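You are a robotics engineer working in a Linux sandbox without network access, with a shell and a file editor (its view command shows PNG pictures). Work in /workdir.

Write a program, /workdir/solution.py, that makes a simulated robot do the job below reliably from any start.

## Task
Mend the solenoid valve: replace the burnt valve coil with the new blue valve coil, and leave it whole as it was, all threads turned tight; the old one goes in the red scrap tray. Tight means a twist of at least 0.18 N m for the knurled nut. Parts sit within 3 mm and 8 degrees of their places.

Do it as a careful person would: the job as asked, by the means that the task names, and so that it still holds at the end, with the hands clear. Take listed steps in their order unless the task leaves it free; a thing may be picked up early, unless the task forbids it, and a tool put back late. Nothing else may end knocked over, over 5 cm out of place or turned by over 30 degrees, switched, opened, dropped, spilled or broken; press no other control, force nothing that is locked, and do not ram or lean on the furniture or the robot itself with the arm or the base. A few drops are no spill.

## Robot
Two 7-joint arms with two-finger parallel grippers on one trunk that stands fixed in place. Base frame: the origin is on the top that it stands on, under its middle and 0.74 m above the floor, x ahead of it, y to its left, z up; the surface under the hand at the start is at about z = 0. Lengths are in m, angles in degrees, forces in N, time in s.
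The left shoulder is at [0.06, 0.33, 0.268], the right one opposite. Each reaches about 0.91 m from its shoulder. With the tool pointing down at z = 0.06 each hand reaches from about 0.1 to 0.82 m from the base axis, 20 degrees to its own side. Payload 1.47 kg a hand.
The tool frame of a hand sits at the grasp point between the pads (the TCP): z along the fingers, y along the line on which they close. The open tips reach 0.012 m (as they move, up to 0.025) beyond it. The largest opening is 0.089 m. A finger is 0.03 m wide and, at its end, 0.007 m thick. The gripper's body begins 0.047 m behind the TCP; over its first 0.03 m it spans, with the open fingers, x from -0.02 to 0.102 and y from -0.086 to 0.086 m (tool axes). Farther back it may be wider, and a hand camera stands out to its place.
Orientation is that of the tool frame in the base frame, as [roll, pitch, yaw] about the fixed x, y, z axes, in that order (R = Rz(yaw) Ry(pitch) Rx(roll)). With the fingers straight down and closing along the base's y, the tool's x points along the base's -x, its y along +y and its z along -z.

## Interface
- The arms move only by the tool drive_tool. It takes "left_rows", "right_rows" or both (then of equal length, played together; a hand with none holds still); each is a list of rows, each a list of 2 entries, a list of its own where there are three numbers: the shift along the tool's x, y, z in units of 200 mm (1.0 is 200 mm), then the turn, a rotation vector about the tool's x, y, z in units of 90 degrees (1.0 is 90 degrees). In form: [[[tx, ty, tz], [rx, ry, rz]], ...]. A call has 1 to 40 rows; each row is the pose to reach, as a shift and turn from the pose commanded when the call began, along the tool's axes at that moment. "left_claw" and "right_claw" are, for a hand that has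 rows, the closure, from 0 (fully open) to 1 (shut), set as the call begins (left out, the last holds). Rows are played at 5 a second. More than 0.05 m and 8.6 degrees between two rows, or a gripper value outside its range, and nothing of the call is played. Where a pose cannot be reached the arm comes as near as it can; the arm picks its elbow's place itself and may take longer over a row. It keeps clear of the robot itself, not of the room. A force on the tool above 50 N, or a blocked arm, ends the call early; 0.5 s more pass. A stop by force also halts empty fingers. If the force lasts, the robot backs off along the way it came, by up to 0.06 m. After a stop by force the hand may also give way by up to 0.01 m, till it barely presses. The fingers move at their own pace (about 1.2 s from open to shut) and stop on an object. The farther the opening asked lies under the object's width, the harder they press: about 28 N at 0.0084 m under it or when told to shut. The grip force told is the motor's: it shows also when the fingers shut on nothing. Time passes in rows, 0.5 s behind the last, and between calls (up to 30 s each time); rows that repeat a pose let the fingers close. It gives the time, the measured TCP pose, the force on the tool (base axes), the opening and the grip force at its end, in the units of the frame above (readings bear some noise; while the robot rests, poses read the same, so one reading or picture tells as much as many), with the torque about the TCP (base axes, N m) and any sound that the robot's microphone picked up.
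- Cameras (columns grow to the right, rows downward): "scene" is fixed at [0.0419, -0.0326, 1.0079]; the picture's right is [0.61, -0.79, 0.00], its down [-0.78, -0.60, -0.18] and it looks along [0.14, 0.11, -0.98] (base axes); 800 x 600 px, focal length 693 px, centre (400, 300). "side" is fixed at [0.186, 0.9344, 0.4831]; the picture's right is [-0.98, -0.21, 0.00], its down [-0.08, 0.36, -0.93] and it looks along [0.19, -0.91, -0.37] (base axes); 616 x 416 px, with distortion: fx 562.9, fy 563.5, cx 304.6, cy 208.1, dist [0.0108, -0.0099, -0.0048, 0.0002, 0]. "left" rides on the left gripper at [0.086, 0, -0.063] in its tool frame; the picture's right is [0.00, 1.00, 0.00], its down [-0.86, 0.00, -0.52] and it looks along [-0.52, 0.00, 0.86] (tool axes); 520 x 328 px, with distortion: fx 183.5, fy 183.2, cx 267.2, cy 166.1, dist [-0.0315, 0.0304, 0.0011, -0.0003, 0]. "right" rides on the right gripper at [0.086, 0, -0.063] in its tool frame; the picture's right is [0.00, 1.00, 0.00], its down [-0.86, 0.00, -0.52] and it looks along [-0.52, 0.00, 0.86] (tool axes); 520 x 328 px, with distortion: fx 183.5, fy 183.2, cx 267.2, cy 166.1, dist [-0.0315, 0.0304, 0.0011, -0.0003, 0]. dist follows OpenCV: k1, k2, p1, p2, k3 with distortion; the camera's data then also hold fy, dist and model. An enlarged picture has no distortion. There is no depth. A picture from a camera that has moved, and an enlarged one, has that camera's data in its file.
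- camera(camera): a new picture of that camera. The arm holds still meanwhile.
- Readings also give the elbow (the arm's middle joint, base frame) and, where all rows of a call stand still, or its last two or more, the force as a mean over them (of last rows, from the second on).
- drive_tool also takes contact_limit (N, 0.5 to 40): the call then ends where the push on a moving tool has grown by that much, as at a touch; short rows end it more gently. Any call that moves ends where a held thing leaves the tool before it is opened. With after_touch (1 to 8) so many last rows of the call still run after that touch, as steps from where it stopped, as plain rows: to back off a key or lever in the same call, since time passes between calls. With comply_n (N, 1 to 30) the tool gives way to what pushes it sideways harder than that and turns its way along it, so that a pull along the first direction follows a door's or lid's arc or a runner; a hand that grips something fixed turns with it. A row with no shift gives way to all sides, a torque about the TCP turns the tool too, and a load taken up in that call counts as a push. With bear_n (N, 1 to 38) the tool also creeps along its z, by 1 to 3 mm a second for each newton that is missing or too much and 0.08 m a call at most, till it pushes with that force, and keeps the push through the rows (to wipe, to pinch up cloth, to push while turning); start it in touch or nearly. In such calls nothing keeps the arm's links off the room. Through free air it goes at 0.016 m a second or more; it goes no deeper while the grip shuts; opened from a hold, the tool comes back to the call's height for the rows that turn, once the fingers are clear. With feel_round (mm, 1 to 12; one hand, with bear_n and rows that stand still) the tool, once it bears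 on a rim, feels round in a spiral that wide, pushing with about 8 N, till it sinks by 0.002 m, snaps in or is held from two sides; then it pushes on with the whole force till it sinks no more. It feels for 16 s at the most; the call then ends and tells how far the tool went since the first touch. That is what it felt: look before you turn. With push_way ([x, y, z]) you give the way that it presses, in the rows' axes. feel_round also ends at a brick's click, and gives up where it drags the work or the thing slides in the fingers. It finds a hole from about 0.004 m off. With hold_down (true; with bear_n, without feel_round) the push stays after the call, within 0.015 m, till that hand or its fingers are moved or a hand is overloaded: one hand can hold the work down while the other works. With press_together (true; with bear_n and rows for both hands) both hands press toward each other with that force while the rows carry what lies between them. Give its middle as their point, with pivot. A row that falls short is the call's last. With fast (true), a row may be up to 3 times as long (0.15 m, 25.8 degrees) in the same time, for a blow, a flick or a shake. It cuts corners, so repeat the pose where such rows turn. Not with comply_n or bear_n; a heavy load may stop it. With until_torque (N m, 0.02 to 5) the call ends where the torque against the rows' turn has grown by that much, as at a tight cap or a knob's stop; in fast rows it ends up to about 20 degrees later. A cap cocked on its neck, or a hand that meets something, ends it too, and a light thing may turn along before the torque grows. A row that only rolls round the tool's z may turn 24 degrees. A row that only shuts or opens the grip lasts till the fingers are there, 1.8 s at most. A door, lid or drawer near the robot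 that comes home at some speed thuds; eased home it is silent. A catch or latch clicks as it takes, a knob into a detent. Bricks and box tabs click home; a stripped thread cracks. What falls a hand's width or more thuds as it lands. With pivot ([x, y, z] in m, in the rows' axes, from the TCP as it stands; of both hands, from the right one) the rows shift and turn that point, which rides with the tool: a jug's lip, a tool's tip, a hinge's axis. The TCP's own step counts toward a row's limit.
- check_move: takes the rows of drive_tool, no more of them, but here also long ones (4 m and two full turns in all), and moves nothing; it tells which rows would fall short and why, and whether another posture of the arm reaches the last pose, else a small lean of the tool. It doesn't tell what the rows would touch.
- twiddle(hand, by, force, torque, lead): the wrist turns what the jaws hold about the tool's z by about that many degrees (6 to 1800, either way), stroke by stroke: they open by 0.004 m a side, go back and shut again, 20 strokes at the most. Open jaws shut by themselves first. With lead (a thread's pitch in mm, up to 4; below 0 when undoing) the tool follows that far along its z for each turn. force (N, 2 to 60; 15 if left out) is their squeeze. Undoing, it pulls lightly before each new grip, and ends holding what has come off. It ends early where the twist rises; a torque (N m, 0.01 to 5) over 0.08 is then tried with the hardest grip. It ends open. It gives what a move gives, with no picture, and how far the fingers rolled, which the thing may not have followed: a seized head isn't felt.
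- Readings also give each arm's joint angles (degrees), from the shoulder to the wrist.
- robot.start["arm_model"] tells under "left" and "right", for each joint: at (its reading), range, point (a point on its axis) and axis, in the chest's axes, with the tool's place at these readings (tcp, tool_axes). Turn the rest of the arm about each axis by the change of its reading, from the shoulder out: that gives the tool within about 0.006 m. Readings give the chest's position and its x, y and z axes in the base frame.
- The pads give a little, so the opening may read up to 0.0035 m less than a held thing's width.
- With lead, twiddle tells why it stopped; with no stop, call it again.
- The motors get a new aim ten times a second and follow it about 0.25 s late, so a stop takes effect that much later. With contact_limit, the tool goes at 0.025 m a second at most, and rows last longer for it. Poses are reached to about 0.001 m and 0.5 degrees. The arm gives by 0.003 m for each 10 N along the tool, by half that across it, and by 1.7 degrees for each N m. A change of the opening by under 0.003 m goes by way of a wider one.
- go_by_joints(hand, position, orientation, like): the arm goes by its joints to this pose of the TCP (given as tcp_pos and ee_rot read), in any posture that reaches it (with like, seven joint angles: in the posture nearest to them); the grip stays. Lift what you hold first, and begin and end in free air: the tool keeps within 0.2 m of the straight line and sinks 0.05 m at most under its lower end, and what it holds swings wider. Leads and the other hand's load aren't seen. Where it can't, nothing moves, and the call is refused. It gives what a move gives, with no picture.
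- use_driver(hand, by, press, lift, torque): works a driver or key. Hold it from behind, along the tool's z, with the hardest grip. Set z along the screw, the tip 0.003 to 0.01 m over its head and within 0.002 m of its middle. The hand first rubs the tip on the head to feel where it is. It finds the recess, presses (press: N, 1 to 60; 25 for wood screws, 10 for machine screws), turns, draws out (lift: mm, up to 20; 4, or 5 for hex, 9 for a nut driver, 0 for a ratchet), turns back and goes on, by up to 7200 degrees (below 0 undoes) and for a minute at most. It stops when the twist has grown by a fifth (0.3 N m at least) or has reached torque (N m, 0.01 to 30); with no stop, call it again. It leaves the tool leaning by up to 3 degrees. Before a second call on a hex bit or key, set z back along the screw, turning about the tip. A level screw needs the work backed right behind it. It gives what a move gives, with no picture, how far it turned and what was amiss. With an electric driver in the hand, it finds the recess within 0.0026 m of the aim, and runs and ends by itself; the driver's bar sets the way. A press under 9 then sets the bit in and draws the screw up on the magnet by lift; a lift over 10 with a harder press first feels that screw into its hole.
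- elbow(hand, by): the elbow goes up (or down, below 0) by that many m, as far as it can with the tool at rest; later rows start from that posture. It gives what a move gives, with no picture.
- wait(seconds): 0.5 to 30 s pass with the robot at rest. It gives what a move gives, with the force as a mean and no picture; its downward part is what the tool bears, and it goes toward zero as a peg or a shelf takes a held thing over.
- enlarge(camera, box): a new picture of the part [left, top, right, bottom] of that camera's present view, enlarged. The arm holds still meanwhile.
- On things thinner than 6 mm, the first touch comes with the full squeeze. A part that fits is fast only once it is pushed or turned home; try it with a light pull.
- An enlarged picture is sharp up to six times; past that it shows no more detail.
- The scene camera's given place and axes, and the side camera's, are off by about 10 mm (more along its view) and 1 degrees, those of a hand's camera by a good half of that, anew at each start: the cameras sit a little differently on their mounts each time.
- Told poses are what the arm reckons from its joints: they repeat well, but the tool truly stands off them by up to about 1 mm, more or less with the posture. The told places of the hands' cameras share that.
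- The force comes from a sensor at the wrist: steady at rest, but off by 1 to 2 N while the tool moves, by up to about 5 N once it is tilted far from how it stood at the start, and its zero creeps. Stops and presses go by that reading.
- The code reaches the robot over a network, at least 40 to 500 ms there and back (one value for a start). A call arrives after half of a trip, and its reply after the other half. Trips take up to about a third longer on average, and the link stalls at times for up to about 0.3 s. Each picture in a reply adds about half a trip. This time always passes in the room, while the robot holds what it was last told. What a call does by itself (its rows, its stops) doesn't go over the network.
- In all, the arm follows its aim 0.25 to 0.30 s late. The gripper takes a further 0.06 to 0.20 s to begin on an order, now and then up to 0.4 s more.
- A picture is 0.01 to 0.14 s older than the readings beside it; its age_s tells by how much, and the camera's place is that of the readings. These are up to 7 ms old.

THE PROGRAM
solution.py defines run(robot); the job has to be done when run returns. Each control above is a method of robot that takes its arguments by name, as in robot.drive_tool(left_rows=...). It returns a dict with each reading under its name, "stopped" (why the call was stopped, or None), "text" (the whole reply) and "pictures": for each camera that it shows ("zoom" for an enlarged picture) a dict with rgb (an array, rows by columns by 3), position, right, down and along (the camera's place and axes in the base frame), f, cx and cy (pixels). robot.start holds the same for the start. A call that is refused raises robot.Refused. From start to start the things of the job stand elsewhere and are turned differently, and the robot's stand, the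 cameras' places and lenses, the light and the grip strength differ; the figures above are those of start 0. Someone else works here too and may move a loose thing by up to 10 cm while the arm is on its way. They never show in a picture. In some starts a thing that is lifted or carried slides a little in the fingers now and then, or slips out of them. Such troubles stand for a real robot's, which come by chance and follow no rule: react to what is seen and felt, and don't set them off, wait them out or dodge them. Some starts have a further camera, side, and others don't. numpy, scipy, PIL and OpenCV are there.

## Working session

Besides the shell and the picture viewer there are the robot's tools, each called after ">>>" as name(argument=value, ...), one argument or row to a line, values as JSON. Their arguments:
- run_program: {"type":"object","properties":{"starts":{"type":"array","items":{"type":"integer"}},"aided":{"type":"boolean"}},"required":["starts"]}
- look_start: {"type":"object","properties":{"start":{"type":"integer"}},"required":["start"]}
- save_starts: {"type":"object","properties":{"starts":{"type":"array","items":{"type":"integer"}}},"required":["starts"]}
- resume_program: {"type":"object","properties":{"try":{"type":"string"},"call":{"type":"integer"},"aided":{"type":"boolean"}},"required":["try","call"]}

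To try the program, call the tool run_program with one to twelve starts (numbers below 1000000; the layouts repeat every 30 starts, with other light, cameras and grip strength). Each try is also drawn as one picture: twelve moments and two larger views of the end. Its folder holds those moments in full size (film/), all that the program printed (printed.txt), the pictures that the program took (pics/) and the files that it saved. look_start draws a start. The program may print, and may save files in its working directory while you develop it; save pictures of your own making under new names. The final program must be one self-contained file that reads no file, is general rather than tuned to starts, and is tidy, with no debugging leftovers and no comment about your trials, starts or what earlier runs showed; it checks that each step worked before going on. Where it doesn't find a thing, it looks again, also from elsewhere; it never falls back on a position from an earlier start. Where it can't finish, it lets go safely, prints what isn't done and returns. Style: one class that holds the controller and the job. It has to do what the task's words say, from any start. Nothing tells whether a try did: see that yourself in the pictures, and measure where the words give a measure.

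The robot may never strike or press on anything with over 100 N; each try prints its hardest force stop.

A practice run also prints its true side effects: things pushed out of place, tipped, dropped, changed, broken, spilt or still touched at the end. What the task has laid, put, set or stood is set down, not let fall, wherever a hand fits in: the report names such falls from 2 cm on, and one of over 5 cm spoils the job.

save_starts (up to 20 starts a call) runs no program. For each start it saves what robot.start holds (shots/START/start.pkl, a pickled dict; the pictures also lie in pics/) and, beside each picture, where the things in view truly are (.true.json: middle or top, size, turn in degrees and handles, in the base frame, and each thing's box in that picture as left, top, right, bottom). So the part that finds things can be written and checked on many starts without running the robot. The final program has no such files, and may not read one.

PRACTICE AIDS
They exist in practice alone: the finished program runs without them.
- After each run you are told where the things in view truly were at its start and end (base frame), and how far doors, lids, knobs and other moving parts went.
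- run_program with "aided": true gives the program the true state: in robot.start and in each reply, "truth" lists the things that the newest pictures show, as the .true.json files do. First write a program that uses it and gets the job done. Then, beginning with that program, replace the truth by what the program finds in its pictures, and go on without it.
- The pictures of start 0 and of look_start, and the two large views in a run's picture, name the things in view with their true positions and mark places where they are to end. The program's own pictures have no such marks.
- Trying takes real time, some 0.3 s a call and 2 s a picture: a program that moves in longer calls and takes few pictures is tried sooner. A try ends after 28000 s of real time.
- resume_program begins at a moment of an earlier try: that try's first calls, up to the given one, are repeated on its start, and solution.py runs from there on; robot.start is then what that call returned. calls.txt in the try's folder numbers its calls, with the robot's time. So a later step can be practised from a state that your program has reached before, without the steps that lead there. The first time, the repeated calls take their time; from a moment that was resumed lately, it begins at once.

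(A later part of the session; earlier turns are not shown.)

View /workdir/pics/m.png

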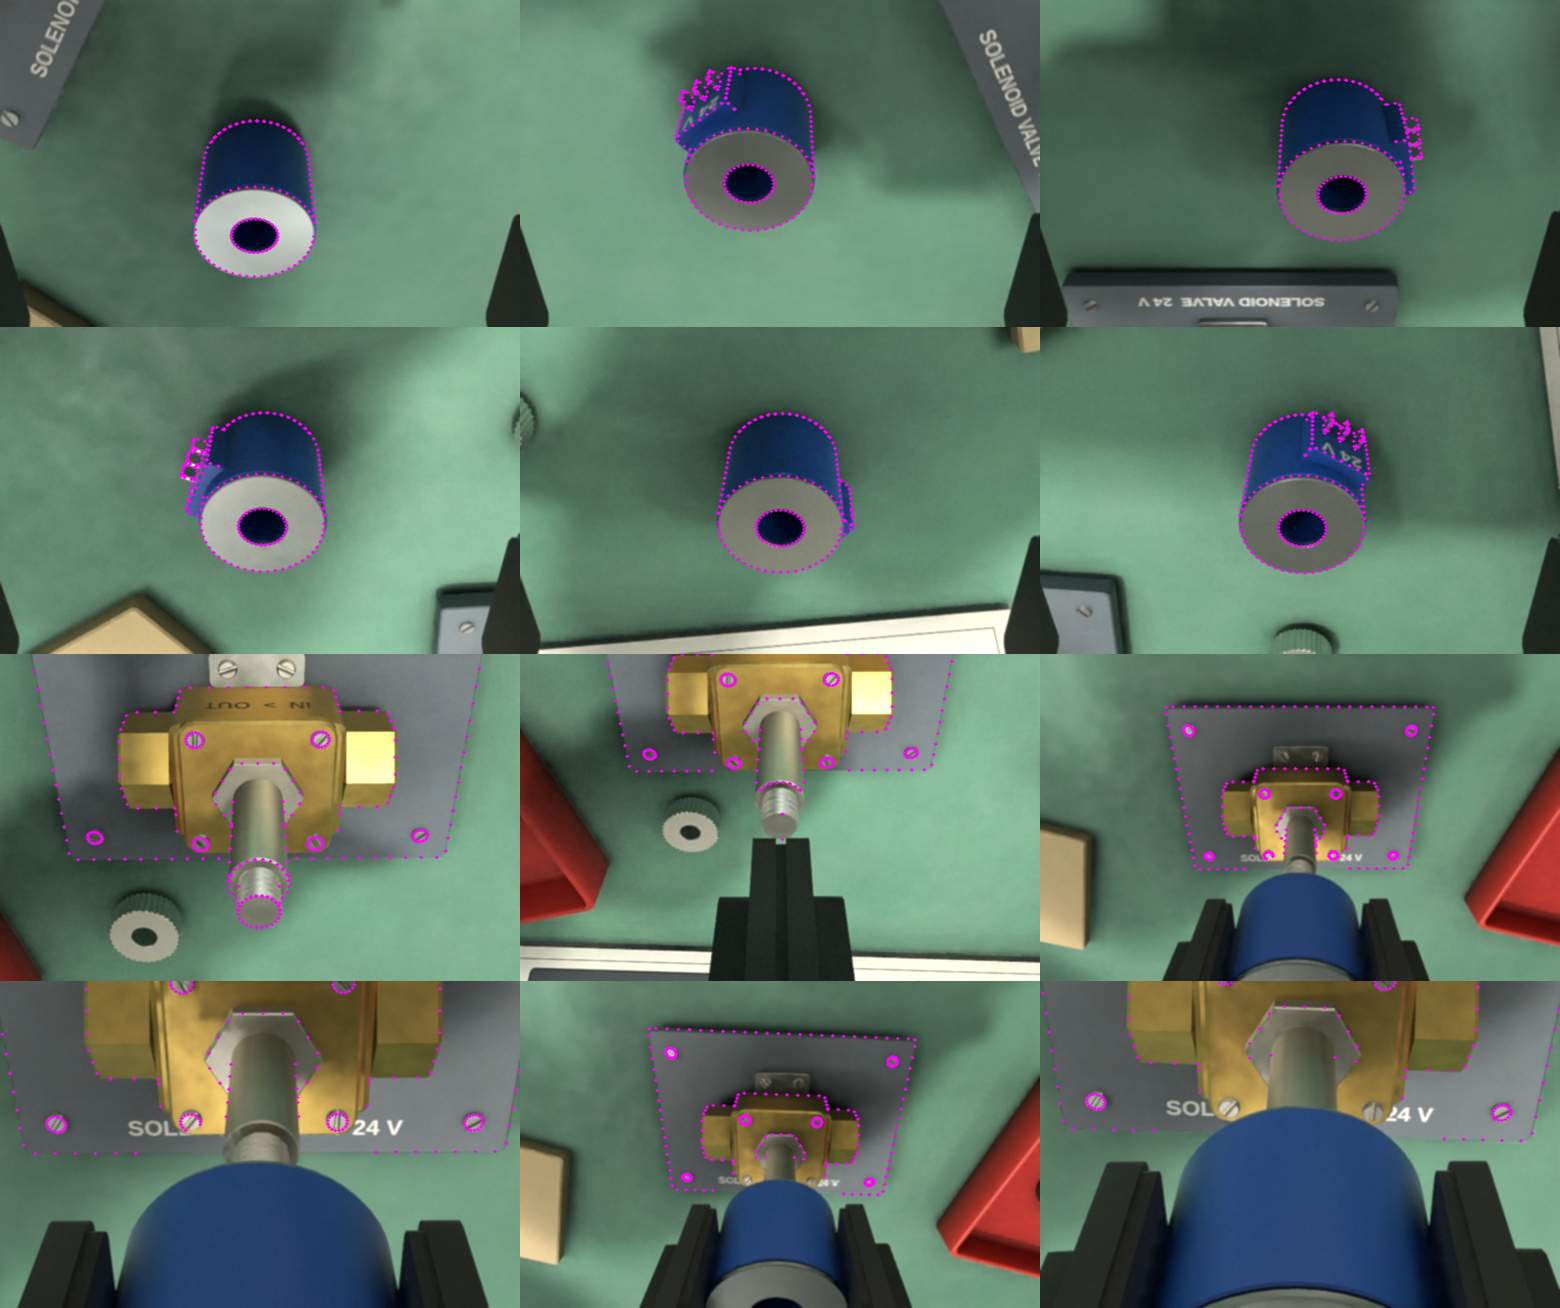

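```bash
cd /workdir && ls && cat mk.sh ed.py lg.sh && wc -l src/* && cat src/a_shapes.py src/b_vision.py
```

```text
base.py
col.py
d2.py
dev_tail.py
dims.py
dv.py
e1.py
e2.py
e3.py
e4.py
e5.py
ed.py
kin.py
lay.py
lg.sh
mk.sh
mos.py
pics
runs
shots
solution.py
src
start0
t1.py
t2.py
t3.py
tab.py
vl.py
vw.py
#!/bin/sh
# mk.sh dev [extra.py] | final
cd /workdir; cat src/[a-x]_*.py > solution.py
[ "$1" = dev ] && cat dev_tail.py $2 >> solution.py
python3 -m pyflakes solution.py 2>/dev/null | head; python3 -c "import ast;ast.parse(open('solution.py').read())"; wc -l solution.py
def sub(f,a,b,n=1):
    p='/workdir/src/'+{'a':'a_shapes','b':'b_vision','c':'c_search','d':'d_arms','e':'e_job'}[f]+'.py'; s=open(p).read()
    assert s.count(a)>=1,('missing',a); assert n==0 or s.count(a)==n,('count',s.count(a),a)
    open(p,'w').write(s.replace(a,b))
def cut(f,a,b,new):
    p='/workdir/src/'+{'a':'a_shapes','b':'b_vision','c':'c_search','d':'d_arms','e':'e_job'}[f]+'.py'; s=open(p).read()
    i=s.index(a); j=s.index(b,i+1) if b else len(s); open(p,'w').write(s[:i]+new+s[j:])
#!/bin/sh
# lg.sh run : compact log
grep -v "^ *track_\|^ *feel\|= feel\|~ spot\|recognise\|overlook\|park\|^ *grasps\|attempt" runs/$1/out.txt | sed 's/^ *//; s/stopped in row//; s/the force on the tool changed by as much as was asked.*/touch/; s/.contact_limit.: //; s/fit_edges/fe/; s/.[a-z]*_claw.: /c/; s/ ([a-z]* hand)//; s/drive //' | awk '/^pic/{p=p" #"$2; next} {print $0 p; p=""}' | cut -c1-200
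  236 src/a_shapes.py
  174 src/b_vision.py
  183 src/c_search.py
   87 src/d_arms.py
  738 src/e_job.py
 1418 total
"""Mend the solenoid valve: change its burnt coil for the blue one and tighten the nut.

Things are found by fitting small solid models to the pictures. The same models keep the
arms clear of them. Poses are 4 x 4 matrices in the base frame, lengths are in metres and
angles in degrees, unless a name or docstring says otherwise.
"""
import itertools
from types import SimpleNamespace

import cv2
import numpy as np
from scipy import ndimage
from scipy.spatial.transform import Rotation

MM = 0.001
UP = np.array([0.0, 0.0, 1.0])


# ---------------------------------------------------------------- geometry

def shift(x=0.0, y=0.0, z=0.0):
    pose = np.eye(4)
    pose[:3, 3] = x, y, z
    return pose


def turn(x=0.0, y=0.0, z=0.0):
    """The pose of a rotation vector."""
    pose = np.eye(4)
    pose[:3, :3] = cv2.Rodrigues(np.radians([x, y, z]))[0]
    return pose


def inverse(pose):
    return np.linalg.inv(pose)


def apply(pose, points):
    return points @ pose[:3, :3].T + pose[:3, 3]


def unit(vectors):
    return vectors / (np.linalg.norm(vectors, axis=-1, keepdims=True) + 1e-12)


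def wrap(angle):
    return (angle + 180.0) % 360.0 - 180.0


def heading(vector):
    return np.degrees(np.arctan2(vector[1], vector[0]))


def lean(pose):
    """The angle between a pose's z axis and the vertical."""
    return np.degrees(np.arccos(np.clip(pose[2, 2], -1.0, 1.0)))


def rotation_vector(pose):
    return Rotation.from_matrix(pose[:3, :3]).as_rotvec(degrees=True)


def apart(a, b):
    return np.linalg.norm(a[:3, 3] - b[:3, 3])


def about(pose, rotation):
    """The pose turned about its own origin by a rotation given in base axes."""
    turned = rotation @ pose
    turned[:3, 3] = pose[:3, 3]
    return turned


def upright(pose):
    """The pose turned by the least angle that brings its z axis up."""
    return about(pose, turn(*unit(np.cross(pose[:3, 2], UP + [1e-6, 0, 0])) * lean(pose)))


# ---------------------------------------------------------------- models of the things

def prism(outline, low, high, side, ends=None, at=None, solid=True):
    """A convex prism, in mm, with the colours of its side and of its two ends."""
    at = np.eye(4) if at is None else at
    count = len(outline)
    foot, top = (apply(at, np.c_[outline, np.full(count, z)]) * MM for z in (low, high))
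    way = np.roll(foot, -1, axis=0) - foot
    normals = np.vstack([unit(np.cross(way, at[:3, 2])), at[:3, 2], -at[:3, 2]])
    offsets = (normals * np.vstack([foot, top[0], foot[0]])).sum(axis=1)
    return SimpleNamespace(foot=foot, top=top, normals=normals, offsets=offsets, solid=solid,
                           colours=[side] * count + [side if ends is None else ends] * 2)


def block(x0, x1, y0, y1, *rest, **options):
    return prism([(x0, y0), (x1, y0), (x1, y1), (x0, y1)], *rest, **options)


def rod(radius, *rest, sides=48, **options):
    angles = np.arange(sides) * 2 * np.pi / sides
    return prism(radius * np.c_[np.cos(angles), np.sin(angles)], *rest, **options)


def mark(x, y, z, radius, flip=0, sides=16):
    """A round mark on a face, such as a screw's head or the mouth of a bore."""
    return rod(radius, -0.01, 0, "", "steel", sides=sides, at=shift(x, y, z) @ turn(x=flip), solid=False)


def apron(half_x, half_y, width):
    """The strips of bare mat round a rectangular foot."""
    return [block(-x, x, y + 2, y + width, -0.1, 0, "", "green", at=turn(z=90 * k), solid=False)
            for k, (x, y) in enumerate([(half_x, half_y), (half_y, half_x)] * 2)]


def faces(part):
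    """Each face of a prism: its number, its corners counter-clockwise and its neighbours."""
    count = len(part.foot)
    for i in range(count):
        j = (i + 1) % count
        corners = [part.foot[i], part.foot[j], part.top[j], part.top[i]]
        yield i, np.array(corners), [count + 1, j, count, (i - 1) % count]
    yield count, part.top, range(count)
    yield count + 1, part.foot[::-1], [(count - 2 - i) % count for i in range(count)]


def model(parts, spacing):
    """Prisms with sample points, about so many mm apart, along their edges and on their faces."""
    edges, patches = [], []
    for part in parts:
        size = np.ptp(np.vstack([part.foot, part.top]), axis=0).max()
        for number, corners, neighbours in faces(part):
            colour, normal = part.colours[number], part.normals[number]
            if not colour:
                continue
            sides = np.roll(corners, -1, axis=0) - corners
            counts = np.ceil(np.linalg.norm(sides, axis=1) / (spacing * MM)).astype(int)
            steps = [(np.arange(n) + 0.5) / n for n in counts]
            for corner, side, along, other in zip(corners, sides, steps, neighbours):
                crease = colour == "steel" and part.normals[other] @ normal < 0.1
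                border = part.colours[other] != colour or crease
                edges += [(corner + s * side, unit(side), normal, part.normals[other], border, size, colour)
                          for s in along if colour != "green"]
            if len(corners) == 4 and (part.solid or normal[2] > 0):
                area = np.linalg.norm(np.cross(sides[0], sides[1])) / counts[0] / counts[1]
                patches += [(corners[0] + s * sides[0] + t * sides[1], area * normal, colour)
                            for s in steps[0] for t in steps[1]]
    return SimpleNamespace(solids=[part for part in parts if part.solid],
                           edges=columns(edges, "point tangent normal beyond border size colour"),
                           patches=columns(patches, "point area colour"))


def columns(rows, names):
    return SimpleNamespace(**{name: np.array(column) for name, column in zip(names.split(), zip(*rows))})


def barrel(colour):
    return [rod(20, -18, 18, colour, ""), rod(19.6, -19, 19, "", sides=16)]


def connector(colour):
    """A coil's connector: toward -y from the coil's middle, with the pins in its lower half."""
    pins = [block(x - 0.4, x + 0.4, -27, -22.8, -7.5, -1.2, "steel") for x in (-6.5, 0, 6.5)]
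    return [block(-10.5, 10.5, -22.8, -17, -11.5, 11.5, colour), *pins]


def valve():
    corners = list(itertools.product((-1, 1), repeat=2))
    return model([block(-70, 70, -50, 50, 8, 11.6, "slate"),
                  block(-69, 69, -49, 49, 0, 8, ""),
                  block(-23.5, 23.5, -19, 19, 13, 43, "brass"),
                  block(-22, 22, -22, 22, 42, 47, ""),
                  rod(14.9, -40.5, 40.5, "brass", sides=6, at=shift(z=26.8) @ turn(y=90)),
                  rod(7, 46, 97, "", sides=12),
                  *(mark(59 * x, 39 * y, 13.2, 2.7) for x, y in corners),
                  *(mark(17.4 * x, 17.4 * y, 48, 2.3) for x, y in corners),
                  *apron(70, 50, 14)], 6)


def tray():
    walls = [block(-65, 65, 61, 65, 0, 30, "red", at=turn(z=90 * k)) for k in range(4)]
    return model([block(-61, 61, -61, 61, 0, 4, "", "red"), *walls, *apron(65, 65, 20)], 16)


def leaflet():
    across = turn(z=90) @ turn(x=90)
    sheet = prism([(-96, 0), (-94, 0), (43, 264), (41, 265)], -210, 210, "paper", "", at=across)
    stand = prism([(-90, 0), (97, 0), (43, 260)], -210, 210, "", at=across)
    drawings = {"dark": [(30, 174, 12, 116), (-160, -40, 20, 50), (-185, -85, 148, 172)],
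                "brass": [(60, 144, 48, 80), (-135, -65, 42, 76), (-165, -105, 168, 198)]}
    printed = [block(*box, 0, 0.1, "", colour, at=shift(y=-96) @ turn(x=62.6), solid=False)
               for colour, boxes in drawings.items() for box in boxes]
    return model([sheet, stand, *printed, *apron(210, 96, 50)[1:]], 20)


MODELS = {
    "valve": valve(),
    "tray": tray(),
    "leaflet": leaflet(),
    "board": model([block(-50, 50, -50, 50, 0, 10, "wood")], 12),
    "new coil": model(barrel("blue") + connector("blue"), 3),
    "old coil": model(barrel("brown") + connector("brown"), 3),
    "nut": model([rod(13.75, -3.5, 7.5, "steel", sides=32), rod(9, -7.5, -3.5, "", "steel", sides=24),
                  mark(0, 0, 7.55, 5.25), mark(0, 0, -7.55, 5.25, flip=180)], 4),
}
BARRELS = {"new coil": model(barrel("blue"), 3), "old coil": model(barrel("brown"), 3), "nut": MODELS["nut"]}
CONNECTORS = {"new coil": model(connector("blue"), 2), "old coil": model(connector("brown"), 2)}


def fingers(gap):
    """The two fingers as solids in the tool frame."""
    half, tip = gap / 2 / MM, finger_reach(gap) / MM
    return [part for at in (np.eye(4), turn(z=180))
            for part in (block(-15, 15, half, half + 7, tip - 45, tip, "", at=at),
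                         block(-10, 10, half + 3, half + 15, tip - 80, tip - 7, "", at=at))]


def finger_reach(gap):
    """How far the finger tips stand beyond the TCP at an opening."""
    return np.interp(gap, [0.0, 0.028, 0.05, 0.07, 0.089], [0.022, 0.025, 0.0245, 0.02, 0.012])


def clearance(solids, pose, points):
    """How far, at the least, each point is from solids at a pose; below 0 inside them."""
    local = apply(inverse(pose), points)
    return np.min([(local @ s.normals.T - s.offsets).max(axis=-1) for s in solids], axis=0)


def crosses(solids, pose, starts, ends):
    """Which of the straight stretches pass through solids at a pose."""
    starts, ends = apply(inverse(pose), starts), apply(inverse(pose), ends)
    hit = np.zeros(len(starts), bool)
    for s in solids:
        rate = (ends - starts) @ s.normals.T + 1e-12
        when = (s.offsets - 0.2 * MM - starts @ s.normals.T) / rate
        enters = np.where(rate < 0, when, 0.0).max(axis=1)
        hit |= np.maximum(enters, 0.0) < np.minimum(np.where(rate > 0, when, 1.0).min(axis=1), 1.0)
    return hit


# ---------------------------------------------------------------- pictures

MAT = np.array([0.72, 1.0, 0.82], np.float32)

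# Hue, saturation and brightness ranges, in pictures balanced so that the green mat has the colour MAT.
COLOURS = {
    "green": ((120, 165), (0.16, 0.6), (0.2, 9)),
    "red": ((-15, 12), (0.45, 1), (0.2, 9)),
    "wood": ((30, 62), (0.2, 0.46), (0.55, 9)),
    "brass": ((36, 64), (0.44, 1), (0.2, 9)),
    "brown": ((10, 36), (0.35, 1), (0.1, 0.9)),
    "blue": ((205, 245), (0.4, 1), (0.12, 9)),
    "slate": ((-20, 340), (0, 0.2), (0.3, 1.6)),
    "dark": ((-20, 340), (0, 0.2), (0.1, 0.8)),
    "steel": ((-20, 340), (0, 0.15), (0.5, 9)),
}

# The mix of red, green and blue that falls where one leaves a face of that colour.
CONTRAST = {
    "red": (0.7, -0.7, 0), "wood": (1, -0.5, -0.5), "brass": (0.7, 0, -0.7), "brown": (1, -1, 0),
    "blue": (0, -0.7, 0.7), "slate": (0.5, -1.2, 0.7), "paper": (1, -1, 0), "steel": (0, 0, 0),
    "cap": (0, 0, 0),
}


def mat_gain(rgb):
    """The factors for red, green and blue that bring the mat in a picture to its standard colour."""
    image = cv2.blur(rgb.astype(np.float32), (5, 5))
    hue, saturation, _ = cv2.split(cv2.cvtColor(image, cv2.COLOR_RGB2HSV))
    mat = (hue > 90) & (hue < 180) & (saturation > 0.18)
    return MAT / np.median(image[mat], axis=0) if mat.mean() > 0.01 else np.full(3, 1 / 128, np.float32)


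def make_view(picture, gain, mount=None, screens=()):
    """A balanced picture with its camera.

    mount corrects the camera's told pose; screens are (solids, pose) pairs that may hide things.
    """
    told = shift(*picture["position"])
    told[:3, :3] = Rotation.from_matrix(np.c_[picture["right"], picture["down"], picture["along"]]).as_matrix()
    image = cv2.GaussianBlur(picture["rgb"].astype(np.float32) * gain, (0, 0), 0.8)
    return SimpleNamespace(image=image, told=told, mount=np.eye(4) if mount is None else mount,
                           focus=np.array([picture["f"], picture.get("fy", picture["f"])]),
                           centre=np.array([picture["cx"], picture["cy"]]) - 0.5,
                           distortion=picture.get("dist"), screens=list(screens), masks={})


def eye(view):
    return view.told @ view.mount


def project(view, points):
    """Pixels of points; those behind or far beside the camera fall outside the picture."""
    local = apply(inverse(eye(view)), points)
    plane = np.clip(local[..., :2] / np.maximum(local[..., 2:], 1e-4), -9, 9)
    if view.distortion is not None:
        k1, k2, p1, p2, k3 = view.distortion
        square = (plane ** 2).sum(axis=-1, keepdims=True)
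        radial = 1 + np.minimum(square, 3) * (k1 + np.minimum(square, 3) * (k2 + square * k3))
        plane = plane * (radial + 2 * plane @ np.array([[p2], [p1]])) + square * [p2, p1]
    return plane * view.focus + view.centre


def on_level(view, pixels, height):
    """Where the rays through pixels meet a level plane."""
    plane = (np.asarray(pixels, float) - view.centre) / view.focus
    if view.distortion is not None:
        plane = cv2.undistortPoints(plane[:, None], np.eye(3), np.array(view.distortion, float))[:, 0]
    camera = eye(view)
    rays = np.c_[plane, np.ones(len(plane))] @ camera[:3, :3].T
    return camera[:3, 3] + rays * (height - camera[2, 3]) / np.minimum(rays[:, 2:], -1e-3)


def read(image, pixels, outside=0.0):
    """The picture's values at pixels, interpolated."""
    flat = pixels.reshape(-1, 2).astype(np.float32)
    grid = np.pad(flat, ((0, 1024 - len(flat) % 1024), (0, 0))).reshape(-1, 1024, 2)
    values = cv2.remap(image, grid, None, cv2.INTER_LINEAR, borderValue=(outside,) * 4)
    return values.reshape((-1,) + image.shape[2:])[:len(flat)].reshape(pixels.shape[:-1] + image.shape[2:])


def mask(view, colour):
    """1 where the picture has a colour, else 0."""
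    if colour not in view.masks:
        hsv = cv2.cvtColor(view.image, cv2.COLOR_RGB2HSV)
        hsv[..., 0] = (hsv[..., 0] + 20) % 360 - 20
        low, high = np.transpose(COLOURS[colour])
        view.masks[colour] = ((hsv >= low) & (hsv <= high)).all(axis=2).astype(np.float32)
    return view.masks[colour]


# ---------------------------------------------------------------- fitting models to pictures

def visible_edges(shape, pose, view, screens):
    """The numbers of the edge samples that a camera sees, their points, tangents and outward ways."""
    edges, camera = shape.edges, eye(view)[:3, 3]
    toward = unit(apply(inverse(pose), camera) - edges.point)
    outline = (edges.beyond * toward).sum(axis=1) <= 0
    index = np.flatnonzero(((edges.normal * toward).sum(axis=1) > 0) & (edges.border | outline))
    points = apply(pose, edges.point[index])
    free = np.ones(len(index), bool)
    for solids, at in [(shape.solids, pose), *screens, *view.screens]:
        free &= ~crosses(solids, at, points, camera)
    for solid in shape.solids:
        if solid.colours[0] not in ("", "steel"):
            backed = crosses([solid], pose, points, 2 * points - camera) & outline[index]
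            free &= ~(backed & (edges.colour[index] == solid.colours[0]))
    index, points = index[free], points[free]
    tangents = edges.tangent[index] @ pose[:3, :3].T
    return index, points, tangents, unit(np.cross(tangents, camera - points))


def measure_edges(shape, pose, view, reach, screens=()):
    """For each visible edge sample, how far outward the picture shows its edge, and how clearly."""
    index, points, tangents, outward = visible_edges(shape, pose, view, screens)
    pixel = apart(pose, eye(view)) / view.focus[0]
    step = max(reach / 12, pixel / 2)
    across = np.arange(-14, 15)[:, None, None] * step * outward[:, None, None]
    along = np.arange(-2, 3)[:, None] * max(pixel, 0.3 * MM) * tangents[:, None, None]
    profile = read(view.image, project(view, points[:, None, None] + across + along), np.nan).mean(axis=2)
    inside = np.isfinite(profile[:, 10:19]).all(axis=(1, 2)) & (shape.edges.size[index] > 2 * reach)
    fall = np.nan_to_num(profile[:, :-2] - profile[:, 2:]) * max(1.0, 2 * pixel / step)
    contrast = np.array([CONTRAST[colour] for colour in shape.edges.colour[index]]).reshape(-1, 1, 3)
    strength = np.where(contrast.any(axis=2), (fall * contrast).sum(axis=2), 0.3 * np.linalg.norm(fall, axis=2))
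    left, middle, right = strength[:, :-2], strength[:, 1:-1], strength[:, 2:]
    peaks = np.where((middle >= left) & (middle >= right), middle, 0)
    best = (np.arange(len(index)), (peaks * np.exp(-(np.arange(-12, 13) / 10) ** 2)).argmax(axis=1))
    between = 0.5 * (right - left)[best] / np.maximum((2 * middle - left - right)[best], 1e-6)
    weight = np.clip((peaks[best] - 0.025) / 0.05, 0, 1)
    offset = (best[1] - 12 + np.clip(between, -0.5, 0.5)) * step
    return SimpleNamespace(index=index[inside], point=points[inside], outward=outward[inside],
                           offset=offset[inside], weight=weight[inside], pixel=pixel)


FLAT = (1, 1, 0, 0, 0, 1)
FREE = (1, 1, 1, 1, 1, 1)


def fit_edges(group, pose, views, freedom, reaches, screens=(), mount=None):
    """Move a rigid group of (model, place) pairs till its edges lie on those of the pictures.

    freedom tells which shifts and turns are free; reaches are the search widths in mm, round by
    round. A mount that the views share is fitted too, in place. Gives the pose and the share of
    the edges that were met.
    """
    for reach in reaches:
        rows, offsets, weights, grains = [], [], [], []
        around = [*screens, *((shape.solids, pose @ place) for shape, place in group)]
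        for view, (shape, place) in itertools.product(views, group):
            seen = measure_edges(shape, pose @ place, view, reach * MM, around)
            camera = eye(view)
            way = seen.outward @ camera[:3, :3]
            of_thing = np.c_[seen.outward, np.cross(seen.point - pose[:3, 3], seen.outward)] * freedom
            of_camera = -np.c_[way, np.cross(apply(inverse(camera), seen.point), way)] * (view.mount is mount)
            rows.append(np.c_[of_thing, of_camera])
            offsets.append(seen.offset)
            weights.append(seen.weight)
            grains.append(np.full(len(seen.offset), 0.15 * MM + 0.5 * seen.pixel))
        rows, offsets, weights, grains = map(np.concatenate, (rows, offsets, weights, grains))
        damping = np.diag(np.repeat([0.01, 0.1, 0.002, 0.003], 3) ** -2.0)
        change, drift = np.zeros(12), np.zeros(12)
        if mount is not None:
            drift[6:] = *mount[:3, 3], *np.radians(rotation_vector(mount))
        for share in (0.6, 0.3, 0.15, 0.1):
            scale = np.maximum(grains, share * reach * MM)
            trust = weights / scale ** 2 / (1 + ((offsets - rows @ change) / (2 * scale)) ** 2) ** 2
            change = np.linalg.solve((rows.T * trust) @ rows + damping, (rows.T * trust) @ offsets - damping @ drift)
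        pose = shift(*change[:3]) @ about(pose, turn(*np.degrees(change[3:6])))
        if mount is not None:
            mount[:] = mount @ shift(*change[6:9]) @ turn(*np.degrees(change[9:]))
    met = (weights > 0.1) & (np.abs(offsets - rows @ change) < 3 * grains)
    return pose, met.sum() / max(len(met), 20)
```

```bash
cd /workdir && cat src/c_search.py src/d_arms.py
```

```text
def evidence(view, colour):
    """How much each pixel speaks for a face of a colour. Bare mat speaks most against it."""
    if colour == "paper":
        return -mask(view, "green")
    return mask(view, colour) - 0.3 - 0.4 * (colour != "green") * mask(view, "green")


def colour_score(shape, poses, views):
    """For many poses: the evidence in the pictures, summed over the faces that they show."""
    patches = shape.patches
    score = np.zeros(len(poses))
    for colour in sorted(set(patches.colour)):
        index = np.flatnonzero(patches.colour == colour)
        stride = next(n for n in (1, 5, 7, 11) if len(index) < 160 * n)
        points = patches.point[index[::stride]] @ poses[:, :3, :3].transpose(0, 2, 1) + poses[:, None, :3, 3]
        areas = stride * patches.area[index[::stride]] @ poses[:, :3, :3].transpose(0, 2, 1)
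        for view in views:
            facing = np.maximum((areas * unit(eye(view)[:3, 3] - points)).sum(axis=2), 0)
            score += (facing * read(evidence(view, colour), project(view, points))).sum(axis=1)
    return score


def edge_score(shape, poses, views):
    """For many poses: how many of the model's edge samples lie on a contrast, less those that don't."""
    edges = shape.edges
    index = np.flatnonzero(edges.border)[::2]
    points, tangents, normals = (column[index] @ poses[:, :3, :3].transpose(0, 2, 1)
                                 for column in (edges.point, edges.tangent, edges.normal))
    points = points + poses[:, None, :3, 3]
    score = np.zeros(len(poses))
    for view in views:
        toward = eye(view)[:3, 3] - points
        pixel = np.median(np.linalg.norm(toward[:, 0], axis=1)) / view.focus[0]
        image = cv2.GaussianBlur(view.image, (0, 0), 0.6 * MM / pixel)
        across = unit(np.cross(tangents, toward)) * max(MM, pixel)
        step = read(image, project(view, points + across), np.nan) - read(image, project(view, points - across), np.nan)
        tint = step - step.mean(axis=2, keepdims=True)
        strength = np.linalg.norm(step, axis=2) / 0.3 + np.linalg.norm(tint, axis=2) / 0.1
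        score += np.nansum(((normals * toward).sum(axis=2) > 0) * (np.tanh(strength) - 0.5), axis=1)
    return score


def scatter(poses, spread, twist, freedom, rng):
    """Poses shaken at random by about a distance and an angle."""
    shake = rng.normal(size=(len(poses), 6)) * np.repeat([spread, twist], 3) * freedom
    shaken = poses.copy()
    shaken[:, :3, 3] += shake[:, :3]
    shaken[:, :3, :3] = Rotation.from_rotvec(shake[:, 3:], degrees=True).as_matrix() @ poses[:, :3, :3]
    return shaken


def climb(score, shape, guesses, views, freedom, spread, twist, keep=12):
    """Improve the best of many guessed poses by ever smaller random steps; gives them best first."""
    rng = np.random.default_rng(0)
    values = np.concatenate([score(shape, some, views) for some in np.array_split(guesses, len(guesses) // 1000 + 1)])
    poses = guesses[np.argsort(-values)[:keep]]
    for size in 0.8 ** np.arange(12):
        tries = scatter(np.repeat(poses, 16, axis=0), spread * size, twist * size, freedom, rng)
        tries[::16] = poses
        values = score(shape, tries, views).reshape(-1, 16)
        poses = tries[16 * np.arange(len(poses)) + values.argmax(axis=1)]
    return poses[np.argsort(-values.max(axis=1))]


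def blobs(view, image_mask, height, least, most):
    """The middles, on a level plane, of those patches of a mask whose area in m2 is within bounds."""
    _, _, stats, middles = cv2.connectedComponentsWithStats(image_mask.astype(np.uint8))
    if len(middles) < 2:
        return np.zeros((0, 3))
    points = on_level(view, middles[1:], height)
    depth = apply(inverse(eye(view)), points)[:, 2]
    areas = stats[1:, cv2.CC_STAT_AREA] * (depth / view.focus[0]) ** 2
    return points[(areas > least) & (areas < most)]


def colour_share(name, pose, view, colour):
    """The share of a thing's faces of one colour, turned to the camera, that show that colour."""
    patches = MODELS[name].patches
    toward = unit(apply(inverse(pose), eye(view)[:3, 3]) - patches.point)
    facing = np.maximum((patches.area * toward).sum(axis=1), 0) * (patches.colour == colour)
    return facing @ read(mask(view, colour), project(view, apply(pose, patches.point))) / (facing.sum() + 1e-12)


# Each thing's telling colour, and about how high above the mat that colour shows.
LOOKS = {
    "tray": ("red", 0.015), "valve": ("brass", 0.035), "board": ("wood", 0.01),
    "new coil": ("blue", 0.02), "old coil": ("brown", 0.02), "nut": ("steel", 0.015),
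}


def spot_leaflet(views):
    """The pose of the leaflet, which stands somewhere ahead and faces the robot."""
    grid = itertools.product(np.arange(0.35, 0.75, 0.025), np.arange(-0.5, 0.51, 0.05), range(-120, -59, 12))
    guesses = np.array([shift(x, y) @ turn(z=yaw) for x, y, yaw in grid])
    return climb(colour_score, MODELS["leaflet"], guesses, views, FLAT, 0.02, 6)[0]


def spot(name, view, allowed):
    """The pose of a thing that stands flat on the mat, from one picture, and the share of its edges met."""
    colour, height = LOOKS[name]
    places = blobs(view, mask(view, colour), height, 6e-5, 1.0)
    places = places[allowed(view, places)]
    if not len(places):
        return None, 0.0
    rng = np.random.default_rng(0)
    guesses = np.array([shift(x, y) for x, y, _ in places])[rng.integers(len(places), size=1500)]
    poses = climb(colour_score, MODELS[name], scatter(guesses, 0.02, 180, FLAT, rng), [view], FLAT, 0.01, 15)
    return fit_edges([(MODELS[name], np.eye(4))], poses[0], [view], FLAT, [8, 5, 4])


def mat_bounds(views):
    """The farthest x, and the least and greatest y, up to which the mat is seen."""
    seen = []
    for view in views:
        labels, count = ndimage.label(ndimage.binary_opening(mask(view, "green"), iterations=2))
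        large = np.bincount(labels.ravel())[labels] > labels.size / 100
        if count and (large & (labels > 0)).any():
            points = on_level(view, np.argwhere(large & (labels > 0))[::7, ::-1], 0.0)
            seen.append(points[unit(eye(view)[:3, 3] - points)[:, 2] > 0.45])
    seen = np.vstack(seen)
    return np.percentile(seen[:, 0], 99.9), *np.percentile(seen[:, 1], [0.1, 99.9])


def connector_support(name, pose, views, screens, reach):
    """How many of the connector's edge samples are met in the pictures, less a part of all that are in sight."""
    support = 0.0
    for view in views:
        seen = measure_edges(CONNECTORS[name], pose, view, reach, [(BARRELS[name].solids, pose), *screens])
        support += (seen.weight * np.exp(-(2 * seen.offset / reach) ** 2) - 0.3).sum()
    return support


def find_connector(name, pose, views, screens, ends=(0, 180)):
    """A coil's pose turned about its axis, and over if need be, to where the connector shows; and the support."""
    if pose[2, 2] < 0:
        pose = pose @ turn(x=180)
    found = []
    for end in ends:
        turns = [pose @ turn(z=angle) @ turn(y=end) for angle in range(0, 360, 6)]
        best = max(turns, key=lambda guess: connector_support(name, guess, views, screens, 2.5 * MM))
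        turns = [best @ turn(z=angle) for angle in np.arange(-5, 5.1, 1.0)]
        found += [(guess, connector_support(name, guess, views, screens, MM) - (end > 0) * 5) for guess in turns]
    return max(found, key=lambda item: item[1])



def part_score(name):
    return edge_score if name == "nut" else colour_score


def part_places(name, views, allowed):
    """Places where a loose part may lie, the likeliest first."""
    colour, height = LOOKS[name]
    found = []
    for view in views:
        places = blobs(view, mask(view, colour), height, 5e-5, 4e-3)
        found += list(places[allowed(view, places)])
    votes = [sum(np.exp(-np.linalg.norm(place - other) / 0.03) for other in found) for place in found]
    ranked = []
    for index in np.argsort(votes)[::-1]:
        if all(np.linalg.norm(found[index] - other) > 0.04 for other in ranked):
            ranked.append(found[index])
    return ranked


def refine_part(name, pose, views, screens):
    """A part's exact pose, from one that is near it, and the share of its edges met."""
    pose, _ = fit_edges([(BARRELS[name], np.eye(4))], pose, views, FREE, [6, 4, 3, 2], screens)
    return fit_edges([(MODELS[name], np.eye(4))], pose, views, FREE, [2, 1.5, 1, 1], screens)


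def fit_part(name, point, views, screens):
    """The pose of a part that lies any way up near a point, and the share of its edges met."""
    guesses = scatter(np.repeat([shift(*point)], 4000, axis=0), 0.014, 180, FREE, np.random.default_rng(0))
    fits = [fit_edges([(BARRELS[name], np.eye(4))], pose, views, FREE, [5, 3, 2, 1.5, 1], screens)
            for pose in climb(part_score(name), BARRELS[name], guesses, views, FREE, 0.006, 20)[:4]]
    pose, share = max(fits, key=lambda fit: fit[1])
    if name == "nut":
        return max((refine_part(name, pose @ flip, views, screens) for flip in (np.eye(4), shift(z=0.004) @ turn(x=180))),
                   key=lambda fit: fit[1])
    pose, _ = find_connector(name, pose, views, screens)
    return fit_edges([(MODELS[name], np.eye(4))], pose, views, FREE, [1.5, 1], screens)


# ---------------------------------------------------------------- the arms

SIDES = {"left": 1, "right": -1}
MAST = np.array([(0.05, 0, 0.08, 0.045), (0, 0, 0.04, 0.06), *((0, 0, z, 0.03) for z in np.arange(0.12, 0.7, 0.05))])


def hanging(point, yaw, pitch=0.0):
    """A tool pose that points down, with the hand's camera toward yaw and raised by pitch."""
    return shift(*point) @ turn(z=yaw) @ turn(x=180) @ turn(y=pitch)


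def make_arm(start, hand):
    told, chest = start["arm_model"][hand], np.array(start["chest position"])
    tool = shift(*chest + told["tcp"])
    tool[:3, :3] = Rotation.from_matrix(np.transpose(told["tool_axes"])).as_matrix()
    return SimpleNamespace(side=SIDES[hand], rest=np.array(told["at"]), limits=np.transpose(told["range"]),
                           points=chest + told["point"], axes=unit(np.array(told["axis"])), tool=tool)


def forward(arm, angles):
    """The tool's pose and each joint's point and axis, for seven joint angles."""
    pose, points, axes = np.eye(4), [], []
    for point, axis, angle in zip(arm.points, arm.axes, angles - arm.rest):
        points.append(apply(pose, point))
        axes.append(pose[:3, :3] @ axis)
        step = turn(*axis * angle)
        step[:3, 3] = point - step[:3, :3] @ point
        pose = pose @ step
    return pose @ arm.tool, np.array(points), np.array(axes)


def slack(arm, angles):
    """How far each joint is from the nearer end of its range."""
    return np.minimum(angles - arm.limits[0], arm.limits[1] - angles)


def posture(arm, tool):
    """The joint angles that reach a pose with the elbow up, or None."""
    bearing = heading(apply(tool, np.array([0, 0, -0.247])) - arm.points[0])
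    yaw = heading(upright(tool @ turn(x=180))[:3, 0])
    angles = np.array([-arm.side * bearing, -10, 0, 135, 0, 55, arm.side * wrap(yaw - bearing)])
    for _ in range(20):
        pose, points, axes = forward(arm, angles)
        error = np.r_[tool[:3, 3] - pose[:3, 3], 0.3 * np.radians(rotation_vector(tool @ inverse(pose)))]
        if np.linalg.norm(error) < 0.5 * MM:
            angles[6] = wrap(angles[6])
            return angles if slack(arm, angles).min() > 1 else None
        rates = np.c_[np.cross(axes, pose[:3, 3] - points), 0.3 * axes].T * [1, 1, 0, 1, 1, 1, 1]
        change = rates.T @ np.linalg.solve(rates @ rates.T + 1e-4 * np.eye(6), error)
        angles = angles + np.degrees(change * min(1.0, 0.5 / np.abs(change).max()))
    return None


def finger_balls(gap):
    """Balls round the fingers and their links, as rows of x, y, z and radius in the tool frame."""
    half, tip = gap / 2 / MM, finger_reach(gap) / MM
    one = [(x, half + 3.5, tip - back, 4.5) for x in (-11, -4, 4, 11) for back in (3.5, 13)]
    one += [(0, half + 7, tip - 24, 12), (0, half + 10, tip - 45, 16)]
    return np.vstack([one, np.multiply(one, [1, -1, 1, 1])]) * MM


def hand_balls(gap):
    """Balls round the gripper's body, its camera and the wrist."""
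    one = [(0, gap / 4 / MM + 48, -55, 20), (0, 25, -80, 34), (0, 15, -115, 50)]
    middle = [(86, 0, -66, 26), (55, 0, -90, 22), (0, 0, -165, 55), (0, 0, -210, 58), (0, 0, -250, 62)]
    return np.vstack([one, np.multiply(one, [1, -1, 1, 1]), middle]) * MM


def placed(pose, balls):
    return np.c_[apply(pose, balls[:, :3]), balls[:, 3]]


def arm_balls(arm, angles, gap):
    """An arm's tool pose, and balls round its column and upper arm, its forearm, its hand and its fingers."""
    tool, points, _ = forward(arm, angles)
    column = np.linspace([*points[0, :2], 0.03, 0.06], [*points[0], 0.075], 5)
    upper = np.linspace([*points[0], 0.085], [*points[2], 0.075], 6)
    return SimpleNamespace(tool=tool, upper=np.vstack([column, upper]),
                           fore=np.linspace([*points[3], 0.095], [*points[4], 0.065], 6),
                           hand=placed(tool, hand_balls(gap)), fingers=placed(tool, finger_balls(gap)))


def between(some, others):
    """The least distance between two sets of balls."""
    return (np.linalg.norm(some[:, None, :3] - others[:, :3], axis=2) - some[:, 3:] - others[:, 3]).min()
```

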